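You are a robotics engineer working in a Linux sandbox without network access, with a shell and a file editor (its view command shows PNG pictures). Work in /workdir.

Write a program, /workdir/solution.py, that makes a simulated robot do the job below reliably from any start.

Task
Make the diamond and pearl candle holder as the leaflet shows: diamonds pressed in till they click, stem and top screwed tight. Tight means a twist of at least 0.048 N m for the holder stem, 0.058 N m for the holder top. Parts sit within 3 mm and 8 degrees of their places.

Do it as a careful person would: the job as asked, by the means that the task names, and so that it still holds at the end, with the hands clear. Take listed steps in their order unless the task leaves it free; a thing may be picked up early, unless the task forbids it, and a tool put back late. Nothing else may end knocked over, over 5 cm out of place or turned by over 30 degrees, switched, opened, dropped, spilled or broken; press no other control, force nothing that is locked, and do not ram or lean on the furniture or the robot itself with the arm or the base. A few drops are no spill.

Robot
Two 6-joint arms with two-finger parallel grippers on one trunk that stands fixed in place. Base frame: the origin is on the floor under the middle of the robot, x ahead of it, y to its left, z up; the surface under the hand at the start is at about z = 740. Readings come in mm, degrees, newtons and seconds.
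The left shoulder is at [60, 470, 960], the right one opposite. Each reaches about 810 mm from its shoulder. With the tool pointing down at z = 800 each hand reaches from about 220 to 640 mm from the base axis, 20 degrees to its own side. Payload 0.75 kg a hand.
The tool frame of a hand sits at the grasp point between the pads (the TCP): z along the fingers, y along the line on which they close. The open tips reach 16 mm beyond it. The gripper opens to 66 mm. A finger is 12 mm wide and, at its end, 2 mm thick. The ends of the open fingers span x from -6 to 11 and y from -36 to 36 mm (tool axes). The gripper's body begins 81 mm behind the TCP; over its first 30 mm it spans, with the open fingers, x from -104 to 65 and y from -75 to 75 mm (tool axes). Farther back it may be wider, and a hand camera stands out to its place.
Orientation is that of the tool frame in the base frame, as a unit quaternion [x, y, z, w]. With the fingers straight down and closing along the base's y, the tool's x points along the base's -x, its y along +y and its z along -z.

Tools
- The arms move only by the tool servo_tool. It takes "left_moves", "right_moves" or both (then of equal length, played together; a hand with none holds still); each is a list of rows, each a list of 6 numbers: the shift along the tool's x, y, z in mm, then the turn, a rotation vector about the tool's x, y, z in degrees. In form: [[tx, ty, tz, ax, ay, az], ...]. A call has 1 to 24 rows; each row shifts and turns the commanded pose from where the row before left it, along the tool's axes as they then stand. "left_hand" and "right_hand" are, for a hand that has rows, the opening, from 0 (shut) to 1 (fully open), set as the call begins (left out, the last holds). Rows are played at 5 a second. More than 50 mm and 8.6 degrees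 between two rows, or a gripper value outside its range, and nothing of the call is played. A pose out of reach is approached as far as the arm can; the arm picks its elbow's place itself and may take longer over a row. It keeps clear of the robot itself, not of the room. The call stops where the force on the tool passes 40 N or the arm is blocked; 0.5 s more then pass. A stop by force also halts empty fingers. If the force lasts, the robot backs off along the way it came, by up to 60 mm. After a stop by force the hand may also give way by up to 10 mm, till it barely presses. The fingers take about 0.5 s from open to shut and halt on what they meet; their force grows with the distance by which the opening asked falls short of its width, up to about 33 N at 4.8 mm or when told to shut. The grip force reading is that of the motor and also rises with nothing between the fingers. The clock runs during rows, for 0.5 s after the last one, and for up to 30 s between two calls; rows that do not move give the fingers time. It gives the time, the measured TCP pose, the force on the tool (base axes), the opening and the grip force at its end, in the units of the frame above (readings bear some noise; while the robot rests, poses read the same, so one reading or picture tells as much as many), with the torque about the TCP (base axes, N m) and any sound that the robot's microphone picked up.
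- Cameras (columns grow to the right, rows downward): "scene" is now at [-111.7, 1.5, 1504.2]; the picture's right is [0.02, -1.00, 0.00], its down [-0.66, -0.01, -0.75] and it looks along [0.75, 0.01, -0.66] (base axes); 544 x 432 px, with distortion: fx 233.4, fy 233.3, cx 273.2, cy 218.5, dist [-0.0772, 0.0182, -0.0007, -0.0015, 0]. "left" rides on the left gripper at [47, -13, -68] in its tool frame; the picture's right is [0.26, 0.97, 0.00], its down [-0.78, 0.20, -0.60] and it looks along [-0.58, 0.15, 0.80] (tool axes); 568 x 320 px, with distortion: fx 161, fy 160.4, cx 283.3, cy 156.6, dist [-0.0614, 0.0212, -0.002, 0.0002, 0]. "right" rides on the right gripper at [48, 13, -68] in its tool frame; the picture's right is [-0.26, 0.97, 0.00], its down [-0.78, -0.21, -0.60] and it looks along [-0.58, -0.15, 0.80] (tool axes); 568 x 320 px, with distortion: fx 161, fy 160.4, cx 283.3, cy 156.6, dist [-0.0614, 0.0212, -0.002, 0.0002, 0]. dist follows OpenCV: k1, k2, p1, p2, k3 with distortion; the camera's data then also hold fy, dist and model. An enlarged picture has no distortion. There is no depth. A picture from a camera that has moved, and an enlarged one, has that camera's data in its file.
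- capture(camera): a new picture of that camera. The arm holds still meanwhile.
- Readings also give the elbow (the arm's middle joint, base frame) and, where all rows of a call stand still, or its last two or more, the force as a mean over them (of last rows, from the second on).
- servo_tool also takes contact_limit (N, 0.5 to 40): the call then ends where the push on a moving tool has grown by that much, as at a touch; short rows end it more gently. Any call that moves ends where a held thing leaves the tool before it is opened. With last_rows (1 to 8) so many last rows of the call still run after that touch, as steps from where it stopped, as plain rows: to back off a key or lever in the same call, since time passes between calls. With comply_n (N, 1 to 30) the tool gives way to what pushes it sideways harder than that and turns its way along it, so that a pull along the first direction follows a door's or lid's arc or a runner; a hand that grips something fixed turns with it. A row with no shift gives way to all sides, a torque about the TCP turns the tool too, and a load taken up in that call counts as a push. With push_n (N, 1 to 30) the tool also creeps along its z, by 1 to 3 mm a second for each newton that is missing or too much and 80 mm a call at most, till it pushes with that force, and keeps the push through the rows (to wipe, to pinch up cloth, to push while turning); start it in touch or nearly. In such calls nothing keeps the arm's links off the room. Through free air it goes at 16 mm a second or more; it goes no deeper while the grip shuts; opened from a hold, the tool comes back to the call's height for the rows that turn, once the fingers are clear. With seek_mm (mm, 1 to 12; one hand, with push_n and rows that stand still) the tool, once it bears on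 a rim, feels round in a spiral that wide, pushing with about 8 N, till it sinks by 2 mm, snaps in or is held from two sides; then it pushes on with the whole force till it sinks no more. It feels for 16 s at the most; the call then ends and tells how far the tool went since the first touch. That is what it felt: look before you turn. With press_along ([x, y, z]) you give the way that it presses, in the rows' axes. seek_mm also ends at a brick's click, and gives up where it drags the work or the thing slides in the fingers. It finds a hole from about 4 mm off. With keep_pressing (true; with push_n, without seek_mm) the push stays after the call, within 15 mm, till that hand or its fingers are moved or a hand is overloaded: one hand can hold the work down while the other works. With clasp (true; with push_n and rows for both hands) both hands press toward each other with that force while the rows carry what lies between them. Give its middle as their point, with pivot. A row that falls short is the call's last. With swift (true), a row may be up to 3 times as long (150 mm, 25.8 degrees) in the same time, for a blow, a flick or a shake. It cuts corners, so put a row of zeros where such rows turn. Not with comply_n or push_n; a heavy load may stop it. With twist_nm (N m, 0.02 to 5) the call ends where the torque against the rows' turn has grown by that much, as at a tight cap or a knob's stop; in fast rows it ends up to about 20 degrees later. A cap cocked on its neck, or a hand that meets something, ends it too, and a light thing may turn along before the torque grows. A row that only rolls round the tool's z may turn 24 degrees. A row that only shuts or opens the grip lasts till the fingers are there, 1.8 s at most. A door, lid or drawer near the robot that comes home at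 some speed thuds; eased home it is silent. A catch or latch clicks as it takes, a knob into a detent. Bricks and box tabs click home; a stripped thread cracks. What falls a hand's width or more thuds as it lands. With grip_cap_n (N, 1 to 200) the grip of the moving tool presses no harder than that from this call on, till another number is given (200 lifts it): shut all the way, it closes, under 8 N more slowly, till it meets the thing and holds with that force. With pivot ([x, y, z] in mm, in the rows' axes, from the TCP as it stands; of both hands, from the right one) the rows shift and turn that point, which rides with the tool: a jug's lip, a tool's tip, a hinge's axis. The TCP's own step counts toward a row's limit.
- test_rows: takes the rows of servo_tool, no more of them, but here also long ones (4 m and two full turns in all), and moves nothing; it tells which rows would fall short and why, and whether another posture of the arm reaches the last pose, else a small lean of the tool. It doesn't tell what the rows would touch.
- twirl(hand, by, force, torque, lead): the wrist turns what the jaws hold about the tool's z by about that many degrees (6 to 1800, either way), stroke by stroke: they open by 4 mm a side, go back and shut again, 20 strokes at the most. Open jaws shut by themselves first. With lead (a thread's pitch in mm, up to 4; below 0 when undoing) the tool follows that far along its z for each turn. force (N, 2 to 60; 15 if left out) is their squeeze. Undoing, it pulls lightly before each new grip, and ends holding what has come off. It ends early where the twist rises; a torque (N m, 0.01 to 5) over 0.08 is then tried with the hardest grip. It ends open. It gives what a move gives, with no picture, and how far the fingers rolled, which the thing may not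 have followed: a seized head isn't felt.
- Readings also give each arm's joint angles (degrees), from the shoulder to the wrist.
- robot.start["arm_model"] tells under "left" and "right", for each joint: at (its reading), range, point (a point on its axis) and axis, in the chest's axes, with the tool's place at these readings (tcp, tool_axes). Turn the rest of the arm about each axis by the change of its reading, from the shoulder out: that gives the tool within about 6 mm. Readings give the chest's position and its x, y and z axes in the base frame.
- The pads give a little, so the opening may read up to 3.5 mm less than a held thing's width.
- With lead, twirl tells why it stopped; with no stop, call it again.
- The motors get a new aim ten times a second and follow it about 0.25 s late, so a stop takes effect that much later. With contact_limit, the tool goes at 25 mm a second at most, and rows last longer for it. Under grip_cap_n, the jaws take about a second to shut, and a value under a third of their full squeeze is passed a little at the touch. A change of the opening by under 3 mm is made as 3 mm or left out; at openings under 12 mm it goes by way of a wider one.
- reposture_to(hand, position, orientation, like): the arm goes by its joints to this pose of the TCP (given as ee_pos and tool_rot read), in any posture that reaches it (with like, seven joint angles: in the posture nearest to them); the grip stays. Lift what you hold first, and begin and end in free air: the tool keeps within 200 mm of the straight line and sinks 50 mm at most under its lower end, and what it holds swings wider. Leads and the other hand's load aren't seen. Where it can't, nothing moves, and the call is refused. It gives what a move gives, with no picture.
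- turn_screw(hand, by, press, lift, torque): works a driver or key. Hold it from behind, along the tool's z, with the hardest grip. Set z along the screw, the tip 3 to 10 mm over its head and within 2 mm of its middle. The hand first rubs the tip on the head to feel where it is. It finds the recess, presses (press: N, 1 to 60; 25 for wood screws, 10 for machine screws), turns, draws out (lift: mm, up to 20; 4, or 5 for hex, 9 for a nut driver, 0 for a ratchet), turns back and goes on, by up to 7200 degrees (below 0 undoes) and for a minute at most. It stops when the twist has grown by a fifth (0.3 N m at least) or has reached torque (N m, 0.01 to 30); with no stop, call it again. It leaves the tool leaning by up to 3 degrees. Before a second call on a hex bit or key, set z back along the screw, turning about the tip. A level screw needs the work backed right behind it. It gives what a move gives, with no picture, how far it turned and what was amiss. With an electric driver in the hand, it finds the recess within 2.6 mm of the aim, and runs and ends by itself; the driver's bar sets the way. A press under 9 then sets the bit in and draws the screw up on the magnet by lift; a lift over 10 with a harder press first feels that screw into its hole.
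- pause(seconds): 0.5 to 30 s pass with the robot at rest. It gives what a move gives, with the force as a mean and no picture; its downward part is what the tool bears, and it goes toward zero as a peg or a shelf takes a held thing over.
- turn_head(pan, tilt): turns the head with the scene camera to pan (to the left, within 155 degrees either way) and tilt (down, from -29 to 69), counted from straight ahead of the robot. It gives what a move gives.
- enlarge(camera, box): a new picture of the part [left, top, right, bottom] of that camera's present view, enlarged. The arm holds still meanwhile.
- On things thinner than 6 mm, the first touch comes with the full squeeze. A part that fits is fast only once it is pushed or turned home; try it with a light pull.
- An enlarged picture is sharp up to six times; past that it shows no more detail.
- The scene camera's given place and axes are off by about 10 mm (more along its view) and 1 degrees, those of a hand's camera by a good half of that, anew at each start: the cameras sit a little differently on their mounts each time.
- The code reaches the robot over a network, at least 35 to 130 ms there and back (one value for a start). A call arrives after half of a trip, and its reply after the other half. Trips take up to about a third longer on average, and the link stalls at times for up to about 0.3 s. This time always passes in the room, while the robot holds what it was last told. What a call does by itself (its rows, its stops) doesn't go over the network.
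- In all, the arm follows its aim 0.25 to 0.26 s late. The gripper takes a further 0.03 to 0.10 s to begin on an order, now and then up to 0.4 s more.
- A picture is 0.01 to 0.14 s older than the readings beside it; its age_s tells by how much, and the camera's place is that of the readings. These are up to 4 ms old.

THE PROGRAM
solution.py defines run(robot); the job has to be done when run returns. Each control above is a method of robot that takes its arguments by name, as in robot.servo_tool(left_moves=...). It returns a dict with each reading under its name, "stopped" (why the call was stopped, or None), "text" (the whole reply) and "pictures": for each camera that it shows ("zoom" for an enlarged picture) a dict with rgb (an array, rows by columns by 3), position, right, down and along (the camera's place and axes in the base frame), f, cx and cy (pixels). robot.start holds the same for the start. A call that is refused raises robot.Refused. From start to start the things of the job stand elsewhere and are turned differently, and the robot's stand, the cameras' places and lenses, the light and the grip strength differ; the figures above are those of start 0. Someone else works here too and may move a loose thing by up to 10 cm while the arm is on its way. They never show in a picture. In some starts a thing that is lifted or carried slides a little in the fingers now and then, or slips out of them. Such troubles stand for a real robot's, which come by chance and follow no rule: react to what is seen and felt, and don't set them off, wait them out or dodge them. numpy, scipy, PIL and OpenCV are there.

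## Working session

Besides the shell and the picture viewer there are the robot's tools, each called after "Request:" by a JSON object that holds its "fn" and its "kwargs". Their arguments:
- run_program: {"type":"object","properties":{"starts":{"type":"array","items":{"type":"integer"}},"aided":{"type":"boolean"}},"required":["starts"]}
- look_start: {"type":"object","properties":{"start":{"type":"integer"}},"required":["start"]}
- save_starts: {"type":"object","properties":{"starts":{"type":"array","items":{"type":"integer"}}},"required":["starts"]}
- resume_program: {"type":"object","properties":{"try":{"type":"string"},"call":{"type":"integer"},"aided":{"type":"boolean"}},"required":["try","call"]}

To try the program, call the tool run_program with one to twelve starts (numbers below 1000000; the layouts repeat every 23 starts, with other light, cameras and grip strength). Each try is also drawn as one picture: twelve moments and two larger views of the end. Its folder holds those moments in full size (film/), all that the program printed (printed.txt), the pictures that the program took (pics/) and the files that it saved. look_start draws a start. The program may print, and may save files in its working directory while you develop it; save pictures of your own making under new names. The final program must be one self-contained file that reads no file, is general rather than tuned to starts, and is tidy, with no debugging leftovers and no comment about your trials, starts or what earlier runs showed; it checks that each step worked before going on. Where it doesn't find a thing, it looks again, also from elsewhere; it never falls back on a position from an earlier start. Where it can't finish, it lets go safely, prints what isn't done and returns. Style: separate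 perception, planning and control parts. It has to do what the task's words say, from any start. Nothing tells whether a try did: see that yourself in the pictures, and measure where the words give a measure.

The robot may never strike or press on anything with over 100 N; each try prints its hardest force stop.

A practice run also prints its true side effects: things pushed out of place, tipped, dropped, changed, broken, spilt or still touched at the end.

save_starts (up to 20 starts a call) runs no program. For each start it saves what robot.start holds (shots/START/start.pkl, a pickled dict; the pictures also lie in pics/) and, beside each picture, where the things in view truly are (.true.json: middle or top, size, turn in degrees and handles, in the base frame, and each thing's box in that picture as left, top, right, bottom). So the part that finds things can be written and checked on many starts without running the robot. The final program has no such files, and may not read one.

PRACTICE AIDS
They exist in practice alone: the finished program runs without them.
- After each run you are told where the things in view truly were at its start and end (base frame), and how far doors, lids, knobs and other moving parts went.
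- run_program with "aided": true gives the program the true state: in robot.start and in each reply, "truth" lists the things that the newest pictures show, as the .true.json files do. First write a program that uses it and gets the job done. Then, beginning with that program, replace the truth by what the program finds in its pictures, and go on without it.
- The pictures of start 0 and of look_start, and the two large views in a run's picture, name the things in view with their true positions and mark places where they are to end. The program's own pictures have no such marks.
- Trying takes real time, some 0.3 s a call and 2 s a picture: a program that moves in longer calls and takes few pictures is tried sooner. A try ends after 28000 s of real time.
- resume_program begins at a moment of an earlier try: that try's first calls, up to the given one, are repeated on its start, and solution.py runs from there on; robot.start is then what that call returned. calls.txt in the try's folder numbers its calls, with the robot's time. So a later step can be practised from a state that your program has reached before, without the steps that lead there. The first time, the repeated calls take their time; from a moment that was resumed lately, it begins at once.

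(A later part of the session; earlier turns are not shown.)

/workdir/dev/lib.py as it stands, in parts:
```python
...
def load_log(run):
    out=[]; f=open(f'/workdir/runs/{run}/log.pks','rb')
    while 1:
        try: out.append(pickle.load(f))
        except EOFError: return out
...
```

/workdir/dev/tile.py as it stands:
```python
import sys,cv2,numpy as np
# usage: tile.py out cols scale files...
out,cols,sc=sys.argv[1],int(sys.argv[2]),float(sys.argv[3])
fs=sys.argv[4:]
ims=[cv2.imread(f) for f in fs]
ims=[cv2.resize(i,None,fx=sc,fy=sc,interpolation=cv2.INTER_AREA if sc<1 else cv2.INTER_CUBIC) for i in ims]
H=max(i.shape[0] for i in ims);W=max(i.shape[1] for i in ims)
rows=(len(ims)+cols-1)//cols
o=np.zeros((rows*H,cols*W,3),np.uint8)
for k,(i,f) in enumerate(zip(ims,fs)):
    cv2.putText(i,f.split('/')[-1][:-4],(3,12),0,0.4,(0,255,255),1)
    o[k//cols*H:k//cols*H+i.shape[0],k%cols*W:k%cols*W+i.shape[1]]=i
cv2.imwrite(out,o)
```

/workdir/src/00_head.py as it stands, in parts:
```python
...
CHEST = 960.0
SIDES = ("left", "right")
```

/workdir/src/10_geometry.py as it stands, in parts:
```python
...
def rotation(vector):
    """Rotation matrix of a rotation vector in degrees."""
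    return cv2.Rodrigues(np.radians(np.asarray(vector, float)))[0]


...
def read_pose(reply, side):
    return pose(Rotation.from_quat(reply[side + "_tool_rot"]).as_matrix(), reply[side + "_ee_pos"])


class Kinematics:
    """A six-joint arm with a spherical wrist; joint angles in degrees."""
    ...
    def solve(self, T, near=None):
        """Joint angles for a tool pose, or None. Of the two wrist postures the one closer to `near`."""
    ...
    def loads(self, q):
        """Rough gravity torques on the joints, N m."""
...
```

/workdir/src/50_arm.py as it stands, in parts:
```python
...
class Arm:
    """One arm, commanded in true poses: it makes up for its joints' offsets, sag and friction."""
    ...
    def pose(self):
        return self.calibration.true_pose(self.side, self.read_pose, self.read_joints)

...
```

```bash
cd /workdir; grep -v "  found" runs/029_start3/o.txt | cut -c1-200 | head -190
```

```text
[0] === STEP 0 None t 0 cpu 0 wall 0
[16] fingers left 0.99 231 [-0.21 -0.03 -0.44 -3.72  4.1   2.38]
[18] stand left 0.96 159 [ 1.46  0.1   0.23  6.79  5.1  -3.08]
[21] stand left 0.89 160 [ -0.07   2.15  -0.52  -9.6    0.18 -10.97]
[24] stand left 0.91 146 [-0.04 -0.2  -0.16  0.63 -0.17  0.35]
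[28] stand left 0.9 148 [-0.26 -0.54  0.15  3.35 -2.17  3.58]
[31] stand left 0.96 153 [ 0.45 -0.03  0.25  0.58  1.82  0.6 ]
[33] stand left 0.99 154 [ 0.08 -0.33  0.11  0.77  0.5   0.05]
[36] stand left 0.96 152 [0.31 0.1  0.08 0.24 0.42 0.03]
[41] fingers right 1.0 242 [-0.54  0.06  0.15 -4.75  4.02  1.06]
[43] stand right 0.83 156 [ 1.94  0.43 -2.15  8.47  8.47 -0.06]
[47] stand right 0.96 165 [ 0.48  0.53 -0.41 -1.02 -4.87 -0.79]
[50] stand right 0.87 168 [ 0.05  0.05  0.3  -0.48  2.35  0.05]
[52] stand right 0.81 157 [-1.07 -0.13 -0.56  1.73 -5.05  0.5 ]
[54] stand right 0.78 171 [ 0.09  0.79  0.26 -3.04  2.05 -1.05]
[56] stand right 0.92 166 [ 0.16  0.2   0.01 -1.14  0.62  0.47]
[58] stand right 0.87 174 [-0.22 -0.01  0.    0.08  0.38  0.15]
[59] residuals [1.0, 1.2, 4.3, 1.0, 3.1, 2.4, 2.0, 1.4, 1.2, 1.9, 4.4, 1.9, 10.7, 1.6, 1.8, 2.3, 1.2, 1.5]
[59] === STEP 1 diamond t 131 cpu 4 wall 80
[68] foot 0.27 [468.65  -6.05 739.85]
[72] inspect holder foot sup 0.49 n 1269 at [468.6  -6.4 738.9] tilt 0 moved [-0.  -0.4 -1.1] 0 deg err [-0.4 -2.4 -1.1] truetilt 0 yawerr 4
[72] grasp right 28.138859699586007 (19.999999999999993, 19.999999999999993, array([ 8.46,  0.  , 26.13]))
[75]   confirm sup 0.37 n 612 at [469.   -6.7 739.4] tilt 1 moved [ 0.4 -0.2 -0.6] 1 deg err [ 0.1 -2.5 -0.6] truetilt 0 yawerr 4
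[77]   reach reaching for the holder foot [-0.01 -0.2   0.37] None
[78]   shut 17.0
[80] TROUBLE moving the right arm: stopped in row 2 (right hand): the force on the tool passed its limit at 40 N (the readings are from after the stop); the commanded pose is now the measured one
[84]   reach putting the holder foot down [-0.86 -1.92 -1.1 ] None
[97] holder 0.65 [ 0.27  1.45 -0.52]
[101] inspect diamond sup 0.76 n 294 at [459.  331.3 750.8] tilt 64 moved [-1.1  0.9  0.2] 107 deg err [-0.2 -1.4  0.2] truetilt 63
[101] grasp left 50.68671184962514 (29.999999999999993, 33.50291647115582, array([ 3.06, -0.  , 10.67]))
[103]   confirm sup 0.91 n 125 at [459.2 331.3 750.4] tilt 63 moved [ 0.1  0.1 -0.4] 1 deg err [-0.1 -1.3 -0.2] truetilt 63
[105]   reach reaching for the diamond [-0.56 -0.08 -0.05] None
[106]   shut 20.4
[108]   held sup 0.99 n 70 at [457.7 332.5 778.4] tilt 60 moved [ 0.5 -0.4 -0.2] 4 deg err [ 0.5 -1.2 -0.3] truetilt 64
[110]   held sup 0.76 n 70 at [354.2 -25.1 789.3] tilt 1 moved [ 0.1 -0.  -0.3] 1 deg err [-0.7 -1.1 -1.3] truetilt 3
[111]   holder sup 0.71 n 278 at [333.6   1.2 739. ] tilt 0 moved [-0.4  3.2 -1. ] 0 deg err [-0.4 -0.8 -1. ] truetilt 0 yawerr -0
[113]   over miss [-2.   0.2  8.4] F [-0.7, 0.4, 2.7] gap 20.4 
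[114]   in miss [-0.7 -0.6  1.4] F [-3.3, 3.6, 4.1] gap 20.4 
[115]   in miss [-0.4 -0.7  0.3] F [-2.0, 2.6, 3.3] gap 20.4 
[120]   holder sup 0.50 n 504 at [333.5   1.1 738.4] tilt 0 moved [-0.1 -0.1 -1.6] 0 deg err [-0.5 -0.9 -1.6] truetilt 0 yawerr 0
[121]   sits sup 0.72 n 130 at [356.4 -20.3 765.8] tilt 0 moved [ 0.3 -0.3 -0.7] 0 deg err [-0.6 -0.3 -1.8] truetilt 0
[123]   holder sup 0.75 n 254 at [333.4   0.7 739.2] tilt 0 moved [-0.1 -0.4 -0.8] 0 deg err [-0.6 -1.3 -0.8] truetilt 0 yawerr -0
[125]   reach reaching for a diamond [ 0.6   1.73 -1.39] None
[126]   press 15 [-4.1, 7.8, 18.1] [ 0.29  1.72 -2.78] snap
[127] === STEP 2 diamond t 231 cpu 20 wall 176
[138] holder 0.63 [ 0.76 -1.29 -0.37]
[142] inspect diamond sup 0.82 n 256 at [464.4 218.9 764.9] tilt 0 moved [0.5 1.5 0.3] 2 deg err [-0.6 -1.1  0.3] truetilt 0
[142] grasp left 20.338572492644843 (15.000367923976833, 14.87333077754581, array([ 3.71, -0.  ,  8.77]))
[144]   confirm sup 0.86 n 123 at [464.6 219.  764.6] tilt 1 moved [ 0.2  0.1 -0.4] 1 deg err [-0.5 -1.  -0. ] truetilt 0
[146]   reach reaching for the diamond [ 0.5   0.48 -0.61] None
[147]   shut 20.0
[149]   held sup 0.78 n 84 at [465.1 219.4 794. ] tilt 1 moved [-0.4 -0.4  0.1] 1 deg err [-0.9 -0.7 -0.6] truetilt 0
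[151]   held sup 0.65 n 122 at [324.7 -30.5 791.3] tilt 7 moved [ 0.8  0.1 -1.1] 7 deg err [-2.7 -0.8 -1.3] truetilt 2
[152]   holder sup 0.66 n 492 at [332.7   0.9 738.7] tilt 0 moved [-0.7  0.2 -1.3] 0 deg err [-1.3 -1.1 -1.3] truetilt 0 yawerr -0
[154]   over miss [ 1.  -0.7 11.4] F [0.8, -0.8, 4.1] gap 20.0 
[155]   in miss [0.9 0.7 4. ] F [-1.8, 4.1, 9.3] gap 20.0 
[157]   held sup 0.70 n 123 at [325.  -29.2 788.7] tilt 2 moved [ 0.3  0.2 -0.7] 2 deg err [-3.  -0.3 -0.9] truetilt 7
[158]   holder sup 0.60 n 500 at [332.5   1.1 738.2] tilt 0 moved [-0.2  0.2 -1.8] 0 deg err [-1.5 -0.9 -1.8] truetilt 0 yawerr -0
[159]   over miss [-0.3  1.4  8.9] F [-4.7, 11.3, 2.3] gap 20.0 
[160]   in miss [-0.7 -2.1  2.5] F [-6.8, 15.2, 7.6] gap 20.0 
[162]   held sup 0.68 n 125 at [325.3 -28.4 786.7] tilt 6 moved [-0.4  0.2  0.4] 6 deg err [-3.  -0.7 -1.9] truetilt 7
[163]   holder sup 0.61 n 481 at [332.6   0.5 738.1] tilt 0 moved [ 0.1 -0.6 -1.9] 0 deg err [-1.4 -0.5 -1.9] truetilt 0 yawerr -0
[164]   over miss [ 0.6 -0.5  9.4] F [-3.1, 10.0, 2.1] gap 20.0 
[165]   in miss [ 0.3 -1.   3.9] F [0.2, -0.3, 7.3] gap 20.0 
[167]   held sup 0.69 n 122 at [326.1 -32.4 790.7] tilt 4 moved [-0.1 -0.   0.1] 3 deg err [-3.  -1.6 -1.9] truetilt 13
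[168]   holder sup 0.57 n 522 at [332.4   0.6 738.5] tilt 0 moved [-0.2  0.1 -1.5] 0 deg err [-1.6 -0.4 -1.5] truetilt 0 yawerr -0
[170]   over miss [-0.2  0.4  9.3] F [-0.2, 0.7, 3.6] gap 20.0 
[171]   in miss [-0.1 -0.7  3.3] F [-4.9, 13.2, 7.1] gap 20.0 
[172] TROUBLE the diamond does not go into its place
[172] TROUBLE 2 there is no way to put the diamond down
[182] holder 0.62 [ 1.85 -1.47 -0.36]
[187] inspect diamond sup 0.65 n 286 at [462.6 162.3 766.2] tilt 27 moved [-2.7 -3.3  0.3] 57 deg err [-0.8 -1.1 -0. ] truetilt 26
[187] grasp left 10.332209100049536 (7.999999999999981, 18.652068944916127, array([3.76, 0.  , 8.76]))
[190]   confirm sup 0.88 n 137 at [462.3 162.6 766.2] tilt 26 moved [-0.3  0.2 -0.1] 1 deg err [-1.1 -1.  -0.1] truetilt 26
[192]   reach reaching for the diamond [ 0.17 -0.02  0.3 ] None
[193]   shut 20.0
[195]   held sup 0.86 n 94 at [461.2 162.4 795. ] tilt 26 moved [ 0.1 -0.2 -0. ] 1 deg err [-1.2 -1.1 -0.2] truetilt 26
[197]   held sup 0.74 n 96 at [322.5 -31.  788.4] tilt 1 moved [-0.4 -0.   0.9] 1 deg err [-1.4 -0.9 -1.2] truetilt 0
[198]   holder sup 0.54 n 323 at [333.2   1.1 739.9] tilt 0 moved [ 0.8  0.5 -0.1] 0 deg err [-0.8  0.1 -0.1] truetilt 0 yawerr 0
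[199]   over miss [ 0.7 -0.4 10.5] F [-6.2, 8.6, 2.6] gap 20.0 
[200]   in miss [ 1.5 -2.6  3.7] F [-1.0, 1.8, 5.1] gap 20.0 
[202]   held sup 0.67 n 95 at [326.  -28.3 787.5] tilt 1 moved [ 0.1  0.  -0.1] 0 deg err [-2.1 -0.3 -2.1] truetilt 1
[203]   holder sup 0.58 n 335 at [332.8   1.  738.9] tilt 0 moved [-0.4 -0.1 -1.1] 0 deg err [-1.2 -0.  -1.1] truetilt 0 yawerr 0
[204]   over miss [2.5 1.5 9.7] F [-4.9, 7.6, 2.4] gap 20.0 
[205]   in miss [ 0.9 -0.1  0.2] F [-0.8, 2.8, 3.8] gap 20.0 
[206]   in miss [-0.5  0.1 -0.2] F [-5.9, 9.8, 1.7] gap 20.0 
[211]   holder sup 0.47 n 494 at [333.3   0.8 738.6] tilt 0 moved [ 0.4 -0.2 -1.4] 0 deg err [-0.7 -0.2 -1.4] truetilt 0 yawerr 0
[212]   sits sup 0.83 n 116 at [326.7 -30.5 765.8] tilt 0 moved [ 0.4 -1.  -0.7] 0 deg err [-1.3 -1.5 -1.8] truetilt 0
[214]   holder sup 0.78 n 331 at [333.7   0.8 738.8] tilt 0 moved [ 0.4  0.  -1.2] 0 deg err [-0.3 -0.2 -1.2] truetilt 0 yawerr 1
[216]   reach reaching for a diamond [-0.95  2.1  -1.8 ] None
[217]   press 15 [1.9, -3.5, 20.6] [-0.96  1.49 -1.89] 
[218]   press 6 [-1.7, 4.5, 23.5] [-0.85  2.19 -2.8 ] snap
[219] === STEP 3 diamond t 363 cpu 37 wall 310
[231] holder 0.59 [ 0.55 -1.78 -0.32]
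[235] inspect diamond sup 0.23 n 370 at [ 466.3 -257.5  755. ] tilt 113 moved [-0.6  7.9 -7.9] 87 deg err [ 110.2 -240.7   -6.6] truetilt 0
[240] inspect diamond sup 0.85 n 257 at [514.5 167.4 764.7] tilt 0 moved [0.1 1.2 0.1] 1 deg err [-0.5 -1.6  0.1] truetilt 0
[240] grasp left 14.336834090138423 (19.999999999999993, 20.090917108369023, array([ 3.77, -0.  , 10.75]))
[242]   confirm sup 0.94 n 129 at [514.3 167.9 765.3] tilt 1 moved [-0.3  0.4  0.6] 1 deg err [-0.7 -1.2  0.7] truetilt 0
[244]   reach reaching for the diamond [-0.28  0.57 -0.14] None
[245]   shut 20.4
[247]   held sup 0.72 n 114 at [514.8 167.7 794.1] tilt 1 moved [ 0.2 -0.3 -0.3] 1 deg err [-2.3 -1.4  0.5] truetilt 0
[249]   held sup 0.73 n 99 at [363.5   7.5 789.2] tilt 1 moved [-0.5  0.1  0.9] 1 deg err [-1.5 -0.5 -1.4] truetilt 1
[250]   holder sup 0.57 n 439 at [333.2   0.8 738.9] tilt 0 moved [-0.5  0.  -1.1] 0 deg err [-1.8 -0.2 -1.1] truetilt 0 yawerr 0
[251]   over miss [ 0.1 -0.3  9.4] F [-0.6, -0.4, 2.8] gap 20.4 
[252]   in miss [ 0.6 -1.5  2.2] F [-5.9, 7.9, 3.8] gap 20.4 
[253]   in miss [ 0.4 -1.   2. ] F [0.5, -0.2, 5.3] gap 20.4 
[258]   holder sup 0.50 n 418 at [333.6   0.8 738.8] tilt 0 moved [ 0.4 -0.  -1.2] 0 deg err [-1.4 -0.2 -1.2] truetilt 0 yawerr 0
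[259]   sits sup 0.63 n 124 at [363.6   9.7 766. ] tilt 0 moved [ 0.4 -0.1 -0.5] 0 deg err [-0.4 -0.3 -1.6] truetilt 0
[261]   holder sup 0.51 n 291 at [333.1   0.2 738.1] tilt 0 moved [-0.5 -0.6 -1.9] 0 deg err [-1.9 -0.8 -1.9] truetilt 0 yawerr 0
[263]   reach reaching for a diamond [ 0.03 -1.38  1.83] None
[264]   press 15 [-4.2, 6.3, 16.7] [-0.16 -0.58 -1.67] 
[265]   press 6 [-0.4, 0.4, 23.2] [-0.06 -0.67 -2.77] snap
[266] === STEP 4 diamond t 436 cpu 46 wall 368
[277] holder 0.56 [ 1.25 -1.23 -0.56]
[281] inspect diamond sup 0.73 n 346 at [524.4 373.1 750.9] tilt 63 moved [ 7.1  5.7 -6.1] 60 deg err [-0.8 -0.8  0.3] truetilt 63
[281] grasp left 22.32081448048718 (29.999999999999993, 33.23342469160699, array([3.94, 0.  , 8.67]))
[284]   confirm sup 0.85 n 164 at [524.2 372.8 751.2] tilt 64 moved [-0.2 -0.3  0.3] 1 deg err [-1.  -1.1  0.6] truetilt 63
[286]   reach reaching for the diamond [-0.72 -0.06 -0.11] None
[287]   shut 20.4
[289]   held sup 0.88 n 118 at [523.2 373.7 783. ] tilt 62 moved [ 0.8 -0.2 -0.4] 1 deg err [-1.  -1.2  1.4] truetilt 63
[291]   held sup 0.81 n 110 at [340.9  29.  786.7] tilt 6 moved [-1.4  0.3  1.7] 6 deg err [-0.5 -1.  -1.8] truetilt 1
[292]   holder sup 0.51 n 343 at [332.9   0.3 738.8] tilt 0 moved [-0.2  0.1 -1.2] 0 deg err [-2.1 -0.7 -1.2] truetilt 0 yawerr -0
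[293]   over miss [ 1.  -0.2 10. ] F [1.2, -0.9, 1.1] gap 20.4 
[294]   in miss [-0.1 -0.3  0.3] F [1.5, -0.8, 2.7] gap 20.4 
[295]   in miss [ 0.   0.5 -0.3] F [1.2, -0.3, 3.8] gap 20.4 
[300]   holder sup 0.65 n 329 at [332.8   0.5 738.5] tilt 0 moved [-0.1  0.1 -1.5] 0 deg err [-2.2 -0.5 -1.5] truetilt 0 yawerr 0
[301]   sits sup 0.83 n 133 at [340.   30.9 766. ] tilt 0 moved [ 0.2  0.3 -0.5] 0 deg err [-2.  -0.1 -1.6] truetilt 0
[303]   holder sup 0.60 n 290 at [333.4   0.3 738. ] tilt 0 moved [ 0.6 -0.2 -2. ] 0 deg err [-1.6 -0.7 -2. ] truetilt 0 yawerr 0
[305]   reach reaching for a diamond [-0.79 -0.03 -1.34] None
[306]   press 15 [-0.3, 1.0, 16.5] [-1.09  0.15 -2.62] snap
[307] === STEP 5 diamond t 498 cpu 54 wall 420
[318] holder 0.53 [ 0.56 -1.12 -0.19]
[322] inspect diamond sup 0.71 n 310 at [598.3 351.3 751.3] tilt 62 moved [ 5.9  4.9 -5.2] 91 deg err [-0.9 -1.5  0.6] truetilt 63
[322] grasp left 74.09269950349643 (31.148559783775557, 31.40722355597327, array([ 3.08, -0.  , 12.18]))
[324]   confirm sup 0.90 n 126 at [598.8 351.1 751.2] tilt 62 moved [ 0.5 -0.2 -0.1] 1 deg err [-0.4 -1.7  0.5] truetilt 63
[326]   reach reaching for the diamond [ 0.62 -1.25 -1.43] None
[327]   shut 20.4
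[329]   held sup 0.99 n 83 at [596.6 351.6 780.9] tilt 62 moved [-0.  -0.4  0.7] 2 deg err [-0.4 -2.2  0.2] truetilt 63
[332]   held sup 0.88 n 74 at [304.5  -9.3 789.4] tilt 16 moved [0.3 0.5 0.5] 16 deg err [-2.2 -2.  -2. ] truetilt 2
[333]   holder sup 0.60 n 150 at [333.4   0.7 738.3] tilt 0 moved [-0.   0.4 -1.7] 0 deg err [-1.6 -0.3 -1.7] truetilt 0 yawerr -0
[334]   over miss [-0.4  0.8  9.1] F [-6.0, 9.6, 1.9] gap 20.4 
[335]   in miss [ 0.1 -1.4  2.9] F [-4.6, 8.9, 5.5] gap 20.4 
[337]   held sup 0.80 n 84 at [303.9  -9.1 789. ] tilt 5 moved [ 0.1 -0.1 -0.2] 5 deg err [-2.1 -1.8 -1.6] truetilt 17
[338]   holder sup 0.63 n 169 at [333.4   0.7 738.4] tilt 0 moved [-0.1  0.  -1.6] 0 deg err [-1.6 -0.3 -1.6] truetilt 0 yawerr -0
[339]   over miss [-0.5 -1.5 10.5] F [6.4, -10.8, -5.2] gap 20.4 
[340]   in miss [ 0.3 -0.6  3.4] F [-1.9, 3.8, 8.6] gap 20.4 
[342]   held sup 0.79 n 83 at [303.8  -8.4 788.1] tilt 5 moved [-0.2 -0.4  0.2] 5 deg err [-2.  -2.3 -2.5] truetilt 14
[343]   holder sup 0.60 n 170 at [333.2   0.4 738.1] tilt 0 moved [-0.2 -0.3 -1.9] 0 deg err [-1.8 -0.6 -1.9] truetilt 0 yawerr -0
[344]   over miss [0.5 0.  9.4] F [-6.5, 8.4, 2.3] gap 20.0 
[345]   in miss [ 0.5 -1.2  1.9] F [1.9, -2.4, 3.5] gap 20.0 
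[346]   in miss [-0.6 -1.3  1.6] F [0.9, -2.2, 4.2] gap 20.0 
[351]   holder sup 0.46 n 269 at [333.1   0.4 738.6] tilt 0 moved [-0.   0.  -1.4] 0 deg err [-1.9 -0.6 -1.4] truetilt 0 yawerr 0
[352]   sits sup 0.75 n 134 at [303.4  -8.3 766.3] tilt 0 moved [-0.2  0.4 -0.2] 0 deg err [-1.6 -0.3 -1.3] truetilt 0
[354]   holder sup 0.84 n 187 at [333.3   0.6 738.7] tilt 0 moved [ 0.1  0.1 -1.3] 0 deg err [-1.7 -0.4 -1.3] truetilt 0 yawerr 0
[356]   reach reaching for a diamond [ 0.72 -1.17  1.18] None
[357]   press 15 [-0.9, 0.6, 16.6] [ 0.3   0.42 -2.23] 
[358]   press 6 [1.1, 0.4, 22.5] [ 0.71  0.32 -2.92] snap
[359] === STEP 6 diamond t 576 cpu 63 wall 488
[370] holder 0.52 [ 0.62 -1.44 -0.04]
[375] inspect diamond sup 0.62 n 367 at [625.4 166.3 748.2] tilt 179 moved [ 2.5  2.  -2.7] 117 deg err [-0.6 -1.7 -1.2] truetilt 180
[375] grasp left inf None
[375] grasp right inf None
[375] TROUBLE no diamond is to be had
[385] holder 0.49 [-0.6  -0.71  0.45]
[390] inspect diamond sup 0.66 n 367 at [625.1 166.2 748.6] tilt 179 moved [ 2.4  1.9 -2.3] 118 deg err [-0.8 -1.8 -0.8] truetilt 180
[390] grasp left inf None
[390] grasp right inf None
[390] TROUBLE no diamond is to be had
[400] holder 0.5 [-0.67 -0.74  0.49]
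[406] inspect diamond sup 0.27 n 380 at [620.8 165.3 758.7] tilt 86 moved [12.   3.9 -5.8] 90 deg err [-8.8 -2.9  5.5] truetilt 180
[406] TROUBLE no diamond is to be had
[416] holder 0.5 [-0.58 -0.71  0.41]
[420] inspect diamond sup 0.11 n 284 at [ 455.1 -275.1  757.9] tilt 88 moved [-12.4   2.6  -5.1] 101 deg err [ 101.5 -254.1   -5.3] truetilt 0
[420] TROUBLE no diamond is to be had
[431] holder 0.52 [ 0.68 -1.48 -0.1 ]
[431] TROUBLE no diamond is to be had
[440] holder 0.51 [ 0.71 -1.51 -0.11]
[440] TROUBLE no diamond is to be had
[449] holder 0.52 [ 0.73 -1.47 -0.16]
[449] TROUBLE no diamond is to be had
[458] holder 0.51 [ 0.73 -1.5  -0.14]
[462] inspect diamond sup 0.33 n 242 at [ 574.9 -326.6  760.9] tilt 94 moved [10.1 12.9 10.1] 115 deg err [ 219.7 -303.5   -1.8] truetilt 0
[462] TROUBLE no diamond is to be had
[464] END t 720 cpu 110 wall 625 left 8
```

```bash
cd /workdir; cat > dev/jlog.py <<'E'
exec(open('/workdir/dev/lib.py').read())
def joint_log(run,side,model=None):
    L=load_log(run); st=L[0][2]; k=Kinematics((model or st['arm_model'])[side],np.array([0,0,CHEST])); cmd=None; out=[]; last=st
    for i,(n,kw,r) in enumerate(L):
        if isinstance(r,str) or side+'_ee_pos' not in r: continue
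        q=np.array(r[side+'_joint angles'])[k.JOINTS]; qf=k.solve(read_pose(r,side),q); q0=k.solve(read_pose(last,side),q)
        if n=='reposture_to' and kw['hand']==side: cmd=pose(Rotation.from_quat(kw['orientation']).as_matrix(),kw['position'])
        if n=='servo_tool' and side+'_moves' in kw and cmd is not None:
            path=[k.solve(cmd,q)]
            for row in kw[side+'_moves']: cmd=cmd@pose(rotation(row[3:]),row[:3]); path.append(k.solve(cmd,q))
            if r['stopped']: cmd=None
            elif all(p is not None for p in path) and qf is not None and q0 is not None: out.append(dict(i=i,path=np.array(path),q=qf,q0=q0,F=r[side+'_force'],t=r['time']-last['time'],loads=k.loads(qf),gap=r[side+'_finger_gap']))
        last=r
    return out
if __name__=='__main__':
    a,b=int(sys.argv[3]),int(sys.argv[4])
    for d in joint_log(sys.argv[1],sys.argv[2]):
        if a<=d['i']<=b:
            e=d['path'][-1]-d['q']+Arm.SAG*d['loads']
            print(d['i'],'rows %2d'%(len(d['path'])-1),'t%4.1f'%d['t'],'moved',(d['q']-d['q0'])[:5],'cmd moved',(d['path'][-1]-d['path'][0])[:5],'trail',e[:5],'F',d['F'])
E
python3 dev/jlog.py 029_start3 left 109 172 | cut -c1-220; python3 - <<'E'
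exec(open('/workdir/dev/lib.py').read())
L=load_log('029_start3')
for i in(79,80,81,82): print(i,L[i][0],L[i][1].get('right_moves',[])[:4],L[i][2].get('right_ee_pos'),L[i][2].get('right_force'),L[i][2].get('right_finger_gap'))
E
```

```text
109 rows 19 t 4.8 moved [ 25.59  -0.85  -0.33  45.58 -37.51] cmd moved [ 25.62   1.09  -0.29  45.98 -38.1 ] trail [ 0.13  0.86  0.45  0.21 -0.47] F [1.0, -1.5, 3.2]
112 rows  2 t 1.4 moved [-0.64  0.51  0.69  1.73 -0.39] cmd moved [-0.71  0.53  0.37  1.12  0.05] trail [ 0.06  0.89  0.13 -0.41 -0.04] F [-0.3, 0.3, 3.1]
113 rows  3 t 1.2 moved [-0.02  0.69  0.02 -0.06 -0.  ] cmd moved [-0.14  0.49  0.19  0.09 -0.47] trail [-0.06  0.69  0.3  -0.26 -0.51] F [-0.7, 0.4, 2.7]
114 rows  5 t 1.7 moved [-0.03  0.65  0.06  0.58 -1.04] cmd moved [-0.07  0.81 -0.04  0.88 -1.12] trail [-0.1   0.85  0.2   0.04 -0.59] F [-3.3, 3.6, 4.1]
115 rows  3 t 1.2 moved [-0.    0.28 -0.04  0.13 -0.23] cmd moved [-0.02  0.14  0.02  0.09 -0.12] trail [-0.12  0.71  0.27  0.01 -0.48] F [-2.0, 2.6, 3.3]
116 rows  3 t 1.8 moved [-0.02 -0.03 -0.01  0.01  0.21] cmd moved [0. 0. 0. 0. 0.] trail [-0.1   0.74  0.27 -0.   -0.69] F [-4.0, 4.1, 0.6]
117 rows  4 t 1.5 moved [ 0.02 -2.27 -0.02 -0.99  1.93] cmd moved [ 0.01 -4.12  0.01 -1.38  2.59] trail [-0.1  -1.12  0.31 -0.4  -0.03] F [4.5, -6.2, -4.3]
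118 rows 15 t 3.7 moved [-8.85  1.53  2.96 13.21 18.37] cmd moved [-8.92  3.54  2.54 13.84 18.32] trail [-0.16  0.85 -0.15  0.13 -0.27] F [-3.0, 1.9, 2.8]
119 rows  2 t 1.6 moved [ 0.04 -0.04  0.05 -0.06 -0.12] cmd moved [0. 0. 0. 0. 0.] trail [-0.2   0.89 -0.2   0.19 -0.14] F [1.2, 0.8, -0.2]
122 rows 13 t 3.7 moved [ 18.3    5.97 -27.61 -49.15   7.45] cmd moved [ 18.61   6.04 -27.43 -49.92   7.42] trail [ 0.1   1.09  0.05 -0.3  -0.01] F [-0.2, 0.5, 2.9]
124 rows  4 t 1.6 moved [ 0.    1.26  0.33 -0.05 -1.7 ] cmd moved [ 0.01  1.22  0.57 -0.01 -1.79] trail [ 0.11  1.05  0.29 -0.27 -0.1 ] F [2.3, -2.5, 3.9]
125 rows  4 t 1.4 moved [-0.07  0.85  0.36 -0.3  -0.62] cmd moved [-0.01  0.71  0.32  0.02 -0.81] trail [ 0.17  0.92  0.25  0.05 -0.3 ] F [-5.4, 8.9, 4.2]
126 rows  8 t 2.3 moved [-0.03  0.15 -0.01  0.15 -0.06] cmd moved [-0.01  1.68  0.8   0.01 -0.02] trail [ 0.18  2.46  1.07 -0.09 -0.25] F [-4.1, 7.8, 18.1]
127 rows  7 t 2.0 moved [ 0.05 -2.04 -1.45 -0.13  3.05] cmd moved [ 0.02 -5.68 -2.53 -0.03  3.36] trail [ 0.15 -1.19 -0.    0.01  0.06] F [0.6, -0.4, -5.3]
128 rows 19 t 4.5 moved [-58.29 -76.82  76.69   0.28   0.17] cmd moved [-58.97 -75.18  77.14   0.34  -0.05] trail [-0.54 -0.55  0.45  0.07 -0.16] F [7.3, -0.4, 0.5]
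129 rows  2 t 1.8 moved [0. 0. 0. 0. 0.] cmd moved [0. 0. 0. 0. 0.] trail [-0.54 -0.55  0.45  0.07 -0.16] F [-1.4, 0.5, -0.3]
139 rows 12 t10.1 moved [ 17.73  52.58 -22.88  41.64 -31.38] cmd moved [ 18.35  53.35 -23.8   42.19 -31.32] trail [ 0.08  0.87 -0.56  0.45 -0.15] F [-6.5, 2.2, 2.6]
141 rows 15 t 3.8 moved [ -0.18   6.73 -10.09  -1.71   2.76] cmd moved [ -0.31   6.43 -10.05  -2.53   3.04] trail [-0.04  0.67 -0.5  -0.38  0.14] F [-7.8, 2.7, 1.4]
143 rows 14 t 4.9 moved [ 17.24   7.34 -20.06 -48.82  27.65] cmd moved [ 17.5    7.2  -18.72 -48.87  26.9 ] trail [ 0.22  0.63  0.86 -0.18 -0.67] F [1.6, -0.6, 3.9]
145 rows  5 t 1.8 moved [ 0.02  2.28  0.75 -0.15 -3.1 ] cmd moved [-0.03  2.47  0.26  0.09 -2.68] trail [ 0.17  0.82  0.36  0.05 -0.25] F [1.0, 0.2, 2.8]
146 rows  4 t 1.4 moved [-0.04  0.85  0.12  0.06 -0.86] cmd moved [ 0.02  0.66  0.33 -0.05 -0.97] trail [ 0.23  0.64  0.55 -0.06 -0.37] F [0.9, 0.1, 4.0]
147 rows  5 t 1.8 moved [ 0.09 -0.01  0.15 -0.14 -0.24] cmd moved [0. 0. 0. 0. 0.] trail [ 0.13  0.65  0.4   0.07 -0.12] F [2.9, -2.2, 5.4]
148 rows  7 t 2.1 moved [-0.03 -3.04 -0.47  0.31  3.45] cmd moved [ 0.   -4.67 -1.17  0.24  3.73] trail [ 0.17 -0.99 -0.29 -0.    0.16] F [2.5, -2.1, -5.7]
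150 rows 21 t 5.1 moved [ 30.87   2.65  -4.16  -6.02 -21.23] cmd moved [ 30.71   4.55  -3.55  -6.18 -21.67] trail [ 0.01  0.98  0.36 -0.13 -0.1 ] F [1.1, -2.3, 3.1]
153 rows  3 t 1.6 moved [ 2.42  1.56 -0.78 -8.73  1.62] cmd moved [ 2.62  1.59 -1.42 -9.25  1.96] trail [ 0.21  1.02 -0.28 -0.61  0.2 ] F [-4.7, 10.3, 2.5]
154 rows  4 t 1.4 moved [ 0.05  0.64  0.37 -0.69 -1.04] cmd moved [-0.04  0.62  0.94 -0.19 -1.21] trail [ 0.13  1.    0.28 -0.1   0.03] F [0.8, -0.8, 4.1]
155 rows  6 t 1.9 moved [ 0.05  0.56  0.26 -0.5  -0.48] cmd moved [ 0.12  1.13 -0.07 -0.33 -0.46] trail [ 0.2   1.57 -0.05  0.08  0.05] F [-1.8, 4.1, 9.3]
156 rows  5 t 1.6 moved [ 0.06 -1.48 -0.38  0.83  1.73] cmd moved [-0.01 -4.03 -0.76  1.    2.05] trail [ 0.13 -0.98 -0.43  0.24  0.37] F [0.5, -0.7, -4.6]
159 rows  5 t 2.2 moved [-0.16  2.27 -2.26  0.88  1.91] cmd moved [-0.35  4.31 -2.52  0.66  1.81] trail [-0.06  1.08 -0.68  0.02  0.26] F [-4.7, 11.3, 2.3]
160 rows  5 t 1.6 moved [ 0.22  1.   -0.84 -0.28 -0.36] cmd moved [ 0.27  0.99 -0.35 -0.51 -1.07] trail [-0.01  1.08 -0.19 -0.21 -0.45] F [-6.8, 15.2, 7.6]
161 rows  5 t 1.6 moved [-0.13 -1.81  0.28  0.58  1.74] cmd moved [-0.21 -3.98  0.67  0.78  2.45] trail [-0.09 -1.11  0.19 -0.01  0.26] F [3.3, -8.7, -5.4]
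164 rows  5 t 2.1 moved [ 2.06  3.38 -3.24 -6.29  3.44] cmd moved [ 2.43  5.4  -3.86 -6.8   3.58] trail [ 0.28  0.93 -0.43 -0.47  0.37] F [-3.1, 10.0, 2.1]
165 rows  5 t 1.6 moved [ 0.18  0.43  0.2  -0.68 -0.6 ] cmd moved [ 0.08  0.89  0.81 -0.13 -1.08] trail [ 0.18  1.4   0.17  0.08 -0.12] F [0.2, -0.3, 7.3]
166 rows  5 t 1.6 moved [-0.04 -1.7  -0.44  0.8   1.59] cmd moved [-0.33 -3.98 -0.92  0.76  2.12] trail [-0.12 -0.89 -0.3   0.05  0.41] F [2.0, -4.6, -5.1]
169 rows  2 t 1.4 moved [ 0.83  2.95 -3.96 -1.5   4.42] cmd moved [ 1.11  4.63 -3.82 -1.86  3.98] trail [ 0.16  0.81 -0.17 -0.3  -0.06] F [-3.8, 13.3, 2.3]
170 rows  4 t 1.4 moved [-0.03  0.29  1.   -0.47 -1.06] cmd moved [-0.35  0.37  1.45 -0.17 -1.28] trail [-0.16  0.89  0.28 -0.   -0.27] F [-0.2, 0.7, 3.6]
171 rows  5 t 1.7 moved [ 0.01  0.76 -0.54  0.01 -0.17] cmd moved [ 0.01  0.89 -0.82 -0.05 -0.72] trail [-0.15  1.03  0.   -0.07 -0.83] F [-4.9, 13.2, 7.1]
172 rows  5 t 1.6 moved [-0.2  -1.79  0.08  0.6   1.1 ] cmd moved [-0.07 -3.99  0.73  0.6   2.02] trail [-0.02 -1.18  0.66 -0.07  0.11] F [4.5, -14.2, -4.9]
79 servo_tool [[-17.8, 3.0, -24.3, -0.5, -2.1, 0.2], [-2.1, 0.3, -5.6, -0.0, 0.0, 0.1], [-2.1, 0.3, -5.6, -0.0, 0.0, 0.0], [-2.1, 0.3, -5.6, -0.0, 0.0, 0.1]] [463.2, -13.9, 767.6] [14.5, 16.0, -19.5] 17.0
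80 servo_tool [[37.0, 22.1, 11.5, 0.9, 2.1, 0.1], [19.4, 23.4, -14.8, -0.2, -0.4, 0.1], [21.8, 21.1, -15.3, -0.3, -0.5, -0.0], [23.9, 18.7, -15.6, -0.5, -0.4, -0.1]] [452.8, -14.2, 767.4] [-9.9, -10.1, 0.3] 16.6
81 reposture_to [] [453.7, -14.5, 767.5] [3.9, 3.5, -1.5] 16.6
82 servo_tool [[11.5, 24.8, -20.9, -0.2, -1.5, 0.0], [17.7, 21.5, -14.3, -0.2, -0.5, 0.0], [19.6, 19.7, -14.6, -0.4, -0.6, -0.1], [21.3, 17.7, -14.9, -0.6, -0.6, -0.1]] [331.5, -2.8, 795.5] [5.7, 11.7, -10.4] 16.6
```

```bash
cd /workdir; python3 - <<'E'
exec(open('/workdir/dev/lib.py').read())
L=load_log('029_start3')
for i in range(73,88):
    r=L[i][2]
    if 'right_ee_pos' in r: print(i,L[i][0],{k:(len(v) if isinstance(v,list) else v) for k,v in L[i][1].items()},r['time'],r['right_ee_pos'],r['right_force'],r['right_wrist_torque'],r['right_finger_gap'],r['right_joint angles'],r['stopped'])
print(L[79][1]); print(L[79][2]['text'])
E
ls runs/029_start3/film; sed -n 75,86p runs/029_start3/calls.txt | cut -c1-200
```

```text
73 servo_tool {'right_moves': 24, 'right_hand': 0.4636363636363637} 151.9 [467.4, -10.9, 836.6] [-1.7, -1.9, -3.3] [0.23, -0.08, -0.05] 31.1 [46.8, 47.6, 0.0, 60.7, 6.4, 52.1, 33.8] None
74 servo_tool {'right_moves': 7, 'right_hand': 0.4636363636363637} 153.9 [469.3, -7.9, 798.8] [-0.7, -0.3, 3.1] [-0.08, 0.16, 0.0] 31.1 [49.1, 51.5, 0.0, 60.7, -2.6, 47.9, 14.2] None
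76 servo_tool {'right_moves': 5} 155.7 [469.0, -8.2, 773.7] [-0.4, -1.8, 3.1] [-0.12, 0.18, -0.03] 31.1 [49.1, 53.9, 0.0, 61.1, -2.7, 45.2, 14.4] None
77 servo_tool {'right_moves': 4} 157.1 [469.6, -8.2, 768.0] [-0.3, -1.2, 2.8] [-0.09, 0.19, -0.02] 31.1 [49.1, 54.5, 0.0, 61.2, -3.0, 44.4, 14.4] None
78 servo_tool {'right_moves': 5, 'grip_cap_n': 200.0, 'right_hand': 0.0} 158.9 [469.7, -7.7, 767.5] [-2.1, -2.7, 6.0] [0.0, -0.27, -0.1] 17.0 [49.2, 54.4, 0.0, 61.6, -3.3, 43.8, 14.8] None
79 servo_tool {'right_moves': 6} 160.8 [463.2, -13.9, 767.6] [14.5, 16.0, -19.5] [0.17, -0.12, -0.01] 17.0 [49.2, 54.1, 0.0, 61.5, -2.9, 46.9, 14.5] None
80 servo_tool {'right_moves': 5} 161.8 [452.8, -14.2, 767.4] [-9.9, -10.1, 0.3] [0.18, -0.08, 0.03] 16.6 [50.1, 52.9, 0.0, 63.8, -3.6, 46.2, 16.4] stopped in row 2 (right hand): the force on the tool passed its limit at 40 N (the readings are from after the stop); the commanded pose is now the measured one
81 reposture_to {'hand': 'right', 'position': 3, 'orientation': 4} 162.7 [453.7, -14.5, 767.5] [3.9, 3.5, -1.5] [0.07, 0.36, 0.04] 16.6 [50.0, 53.0, 0.0, 63.8, -3.6, 46.2, 16.5] None
82 servo_tool {'right_moves': 5} 164.5 [331.5, -2.8, 795.5] [5.7, 11.7, -10.4] [-0.19, 0.06, -0.01] 16.6 [62.3, 38.4, 0.0, 87.2, -11.1, 36.6, 33.7] None
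83 servo_tool {'right_moves': 4} 165.9 [333.7, -4.1, 770.4] [-3.0, -6.3, -0.5] [-0.18, 0.14, -0.06] 16.6 [61.9, 41.3, 0.0, 87.2, -11.7, 33.8, 34.2] None
84 servo_tool {'right_moves': 3} 167.2 [334.7, -3.6, 767.0] [-5.9, -10.5, 4.5] [-0.51, 0.09, -0.17] 16.6 [61.9, 41.8, 0.0, 87.2, -12.1, 33.0, 35.1] None
85 servo_tool {'right_moves': 3, 'right_hand': 0.4181818181818182} 168.4 [336.4, -1.0, 768.7] [-4.4, -7.7, 2.9] [-0.05, 0.11, -0.08] 27.4 [61.9, 41.9, 0.0, 86.7, -12.3, 32.9, 35.3] None
86 servo_tool {'right_moves': 6} 170.2 [337.4, -0.8, 804.3] [-0.1, 0.7, -6.9] [0.16, -0.13, 0.06] 27.4 [61.9, 37.9, 0.0, 86.3, -11.4, 37.3, 34.2] None
87 servo_tool {'right_moves': 19} 174.7 [290.9, -465.5, 989.2] [6.5, 0.5, 0.6] [-0.06, -0.17, -0.01] 27.4 [-0.4, -22.8, 0.0, 126.5, 1.8, 76.1, 1.9] None
{'right_moves': [[-17.8, 3.0, -24.3, -0.5, -2.1, 0.2], [-2.1, 0.3, -5.6, -0.0, 0.0, 0.1], [-2.1, 0.3, -5.6, -0.0, 0.0, 0.0], [-2.1, 0.3, -5.6, -0.0, 0.0, 0.1], [-2.1, 0.3, -5.6, -0.1, 0.0, 0.1], [0.0, 0.0, 0.0, 0.0, 0.0, 0.0]]}
time: 160.8
left_ee_pos: [291.9, 475.8, 993.6]
left_tool_rot: [-0.008, 1.0, 0.008, 0.003]
left_force: [0.5, -0.3, -0.4]
left_wrist_torque: [0.0, 0.03, 0.02]
left_finger_gap: 65.9
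left_grip_force: 0.0
left_joint angles: [-0.6, -22.9, 0.0, 125.6, -1.0, 77.0, 0.5]
left_elbow: [-1.9, 469.0, 1260.0]
right_ee_pos: [463.2, -13.9, 767.6]
right_tool_rot: [-0.308, 0.939, 0.063, 0.141]
right_force: [14.5, 16.0, -19.5]
right_wrist_torque: [0.17, -0.12, -0.01]
right_finger_gap: 17.0
right_grip_force: 32.9
right_joint angles: [49.2, 54.1, 0.0, 61.5, -2.9, 46.9, 14.5]
right_elbow: [241.9, -260.0, 1088.1]
right joints allow a turn about the tool's z of: [160.0, -190.0]
chest position: [0.1, -0.0, 959.9]
chest axes: [[1.0, 0.0, -0.0001], [0.0, 1.0, 0.0], [0.0001, 0.0, 1.0]]
head pan, tilt: [0.0, 48.0]
00_0s.png
01_39s.png
02_84s.png
03_131s.png
04_176s.png
05_238s.png
06_297s.png
07_414s.png
08_530s.png
09_636s.png
10_688s.png
11_720s.png
75 154.0 s enlarge
76 155.7 s servo_tool
77 157.1 s servo_tool
78 158.9 s servo_tool
79 160.8 s servo_tool
80 161.8 s servo_tool
81 162.7 s reposture_to
82 164.5 s servo_tool
83 165.9 s servo_tool
84 167.2 s servo_tool
85 168.4 s servo_tool
86 170.2 s servo_tool
```

View /workdir/runs/029_start3/film.png

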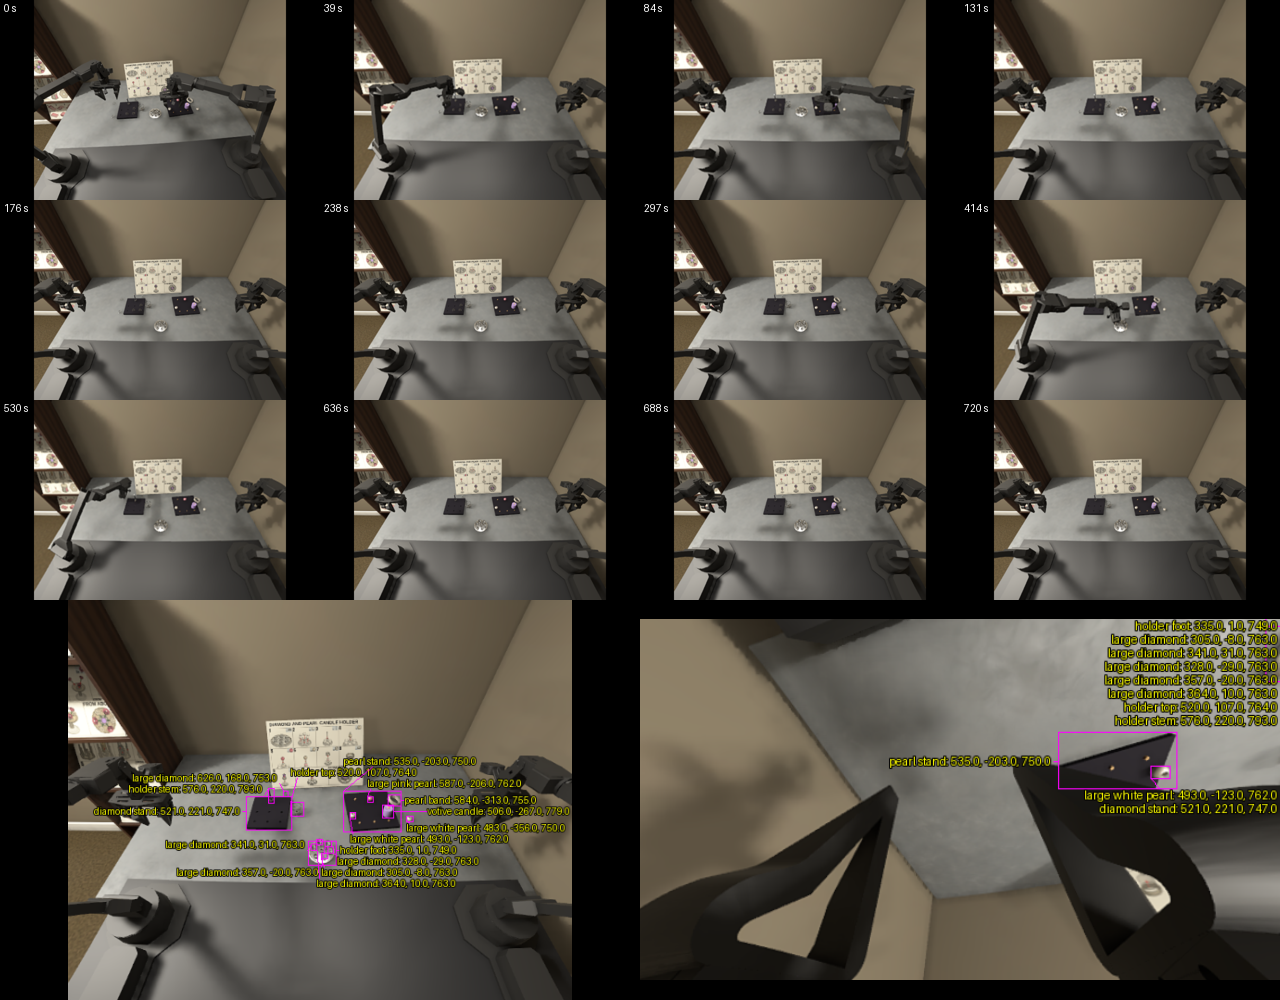

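```bash
cd /workdir; python3 - <<'E'
exec(open('/workdir/dev/lib.py').read())
for run in sorted(glob.glob('runs/01[0-9]*')):
    run=os.path.basename(run)
    try: L=load_log(run)
    except Exception: continue
    rows=[(i,n,kw,r) for i,(n,kw,r) in enumerate(L) if not isinstance(r,str) and any(15.8<r.get(h+'_finger_gap',0)<17.5 and r.get(h+'_grip_force',0)>10 for h in SIDES)]
    if rows: print(run)
    for i,n,kw,r in rows[:9]:
        h=[h for h in SIDES if r[h+'_finger_gap']<17.5][0]
        print('  ',i,n,h,len(kw.get(h+'_moves',[])),r[h+'_ee_pos'],r[h+'_force'],r[h+'_joint angles'],r['stopped'])
E
python3 dev/jlog.py 029_start3 right 73 87 | cut -c1-220
```

```text
013_start2
   46 servo_tool right 5 [547.2, -7.6, 764.7] [-8.8, -9.2, 4.7] [46.6, 62.8, 0.0, 48.5, -16.5, 40.3, -150.2] None
   47 servo_tool right 12 [539.8, -15.5, 765.2] [-5.1, -6.0, -0.3] [46.6, 61.9, 0.0, 49.2, -15.2, 43.6, -151.2] stopped in row 8 (right hand): the force on the tool passed its limit at 40 N (the readings are from after the stop); the commanded pose is now the measured one
   50 reposture_to right 0 [539.8, -15.5, 765.2] [1.3, 1.1, -2.7] [46.6, 61.9, 0.0, 49.2, -15.2, 43.6, -151.2] None
   51 servo_tool right 11 [348.7, 6.9, 808.4] [-5.1, -15.2, -2.1] [70.5, 53.2, 0.0, 60.2, -36.6, 72.4, -68.7] None
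   52 servo_tool right 9 [353.4, 10.0, 775.5] [1.0, 4.2, -1.4] [70.2, 57.0, 0.0, 59.4, -37.5, 69.0, -66.7] None
   53 servo_tool right 4 [354.1, 9.1, 770.3] [-3.6, -10.1, 3.1] [70.2, 57.7, 0.0, 59.3, -37.9, 68.8, -66.5] None
015_start3
   51 servo_tool right 5 [468.5, -14.1, 767.0] [-1.8, -2.3, 5.6] [45.2, 54.3, 0.0, 62.2, 12.9, 45.2, 151.2] None
   52 servo_tool right 10 [466.5, -16.2, 786.6] [6.0, 5.1, -10.5] [45.1, 52.2, 0.0, 61.9, 12.5, 48.5, 151.9] None
   55 servo_tool right 10 [339.3, -8.4, 790.8] [9.1, 12.4, -10.3] [51.6, 44.9, 0.0, 75.9, 24.7, 54.7, 98.8] None
   56 servo_tool right 5 [340.7, -10.6, 770.5] [-1.9, -2.9, -1.1] [51.3, 47.0, 0.0, 76.3, 25.7, 52.5, 97.9] None
   57 servo_tool right 3 [342.4, -8.4, 767.1] [-7.2, -10.5, 2.1] [51.3, 47.5, 0.0, 76.0, 25.9, 51.8, 97.4] None
73 rows 24 t 6.5 moved [ 13.44  -3.17  -8.32 -50.15   6.67] cmd moved [ 13.5   -4.8   -8.91 -50.66   6.49] trail [ 0.05 -0.67 -0.21 -0.22 -0.06] F [-1.7, -1.9, -3.3]
74 rows  7 t 2.0 moved [ 2.31  3.89  0.03 -8.98 -4.21] cmd moved [ 2.39  5.41  0.92 -8.96 -4.72] trail [ 0.13  0.86  0.66 -0.14 -0.57] F [-0.7, -0.3, 3.1]
76 rows  5 t 1.8 moved [ 0.02  2.47  0.25 -0.18 -2.56] cmd moved [ 0.02  2.37  0.17 -0.27 -2.51] trail [ 0.13  0.76  0.58 -0.23 -0.51] F [-0.4, -1.8, 3.1]
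77 rows  4 t 1.4 moved [ 0.01  0.6   0.03 -0.29 -0.77] cmd moved [ 0.01  0.53  0.31 -0.02 -1.15] trail [ 0.12  0.7   0.85  0.04 -0.9 ] F [-0.3, -1.2, 2.8]
78 rows  5 t 1.8 moved [ 0.03 -0.09  0.4  -0.05 -0.71] cmd moved [0. 0. 0. 0. 0.] trail [ 0.1   0.79  0.45  0.08 -0.18] F [-2.1, -2.7, 6.0]
79 rows  6 t 1.9 moved [ 0.06 -0.37  0.09  0.25  2.93] cmd moved [-0.02 -4.75 -0.98  0.39  3.54] trail [ 0.01 -3.59 -0.63  0.23  0.41] F [14.5, 16.0, -19.5]
82 rows  5 t 1.8 moved [ 12.22 -14.6   23.45  -7.4   -9.76] cmd moved [ 11.95 -15.8   23.18  -7.42  -9.54] trail [-0.22 -1.57 -0.07  0.11 -0.02] F [5.7, 11.7, -10.4]
83 rows  4 t 1.4 moved [-0.3   2.97  0.03 -0.69 -2.81] cmd moved [-0.12  4.85 -0.1  -1.24 -3.37] trail [-0.05  0.32 -0.22 -0.45 -0.58] F [-3.0, -6.3, -0.5]
84 rows  3 t 1.3 moved [-0.08  0.41  0.09 -0.2  -0.88] cmd moved [-0.    0.91 -0.28 -0.42 -0.77] trail [ 0.04  0.82 -0.6  -0.67 -0.47] F [-5.9, -10.5, 4.5]
85 rows  3 t 1.2 moved [ 0.04  0.15 -0.61 -0.29  0.15] cmd moved [0. 0. 0. 0. 0.] trail [ 0.    0.68  0.01 -0.38 -0.61] F [-4.4, -7.7, 2.9]
86 rows  6 t 1.8 moved [-0.02 -4.04 -0.36  0.95  4.17] cmd moved [-0.03 -5.62 -0.96  2.    5.09] trail [-0.   -0.92 -0.58  0.68  0.31] F [-0.1, 0.7, -6.9]
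87 rows 19 t 4.5 moved [-62.37 -60.74  40.18  13.22  38.95] cmd moved [-62.57 -59.61  41.21  12.78  38.98] trail [-0.21 -0.61  0.49  0.17  0.2 ] F [6.5, 0.5, 0.6]
```

```bash
cd /workdir/runs/029_start3/fits; python3 /workdir/dev/tile.py /tmp/t.png 3 0.9 0108_held.jpg 0110_held.jpg 0149_held.jpg 0151_held.jpg 0157_held.jpg 0291_held.jpg 0329_held.jpg 0332_held.jpg 0337_held.jpg
```

```text
(no output)
```

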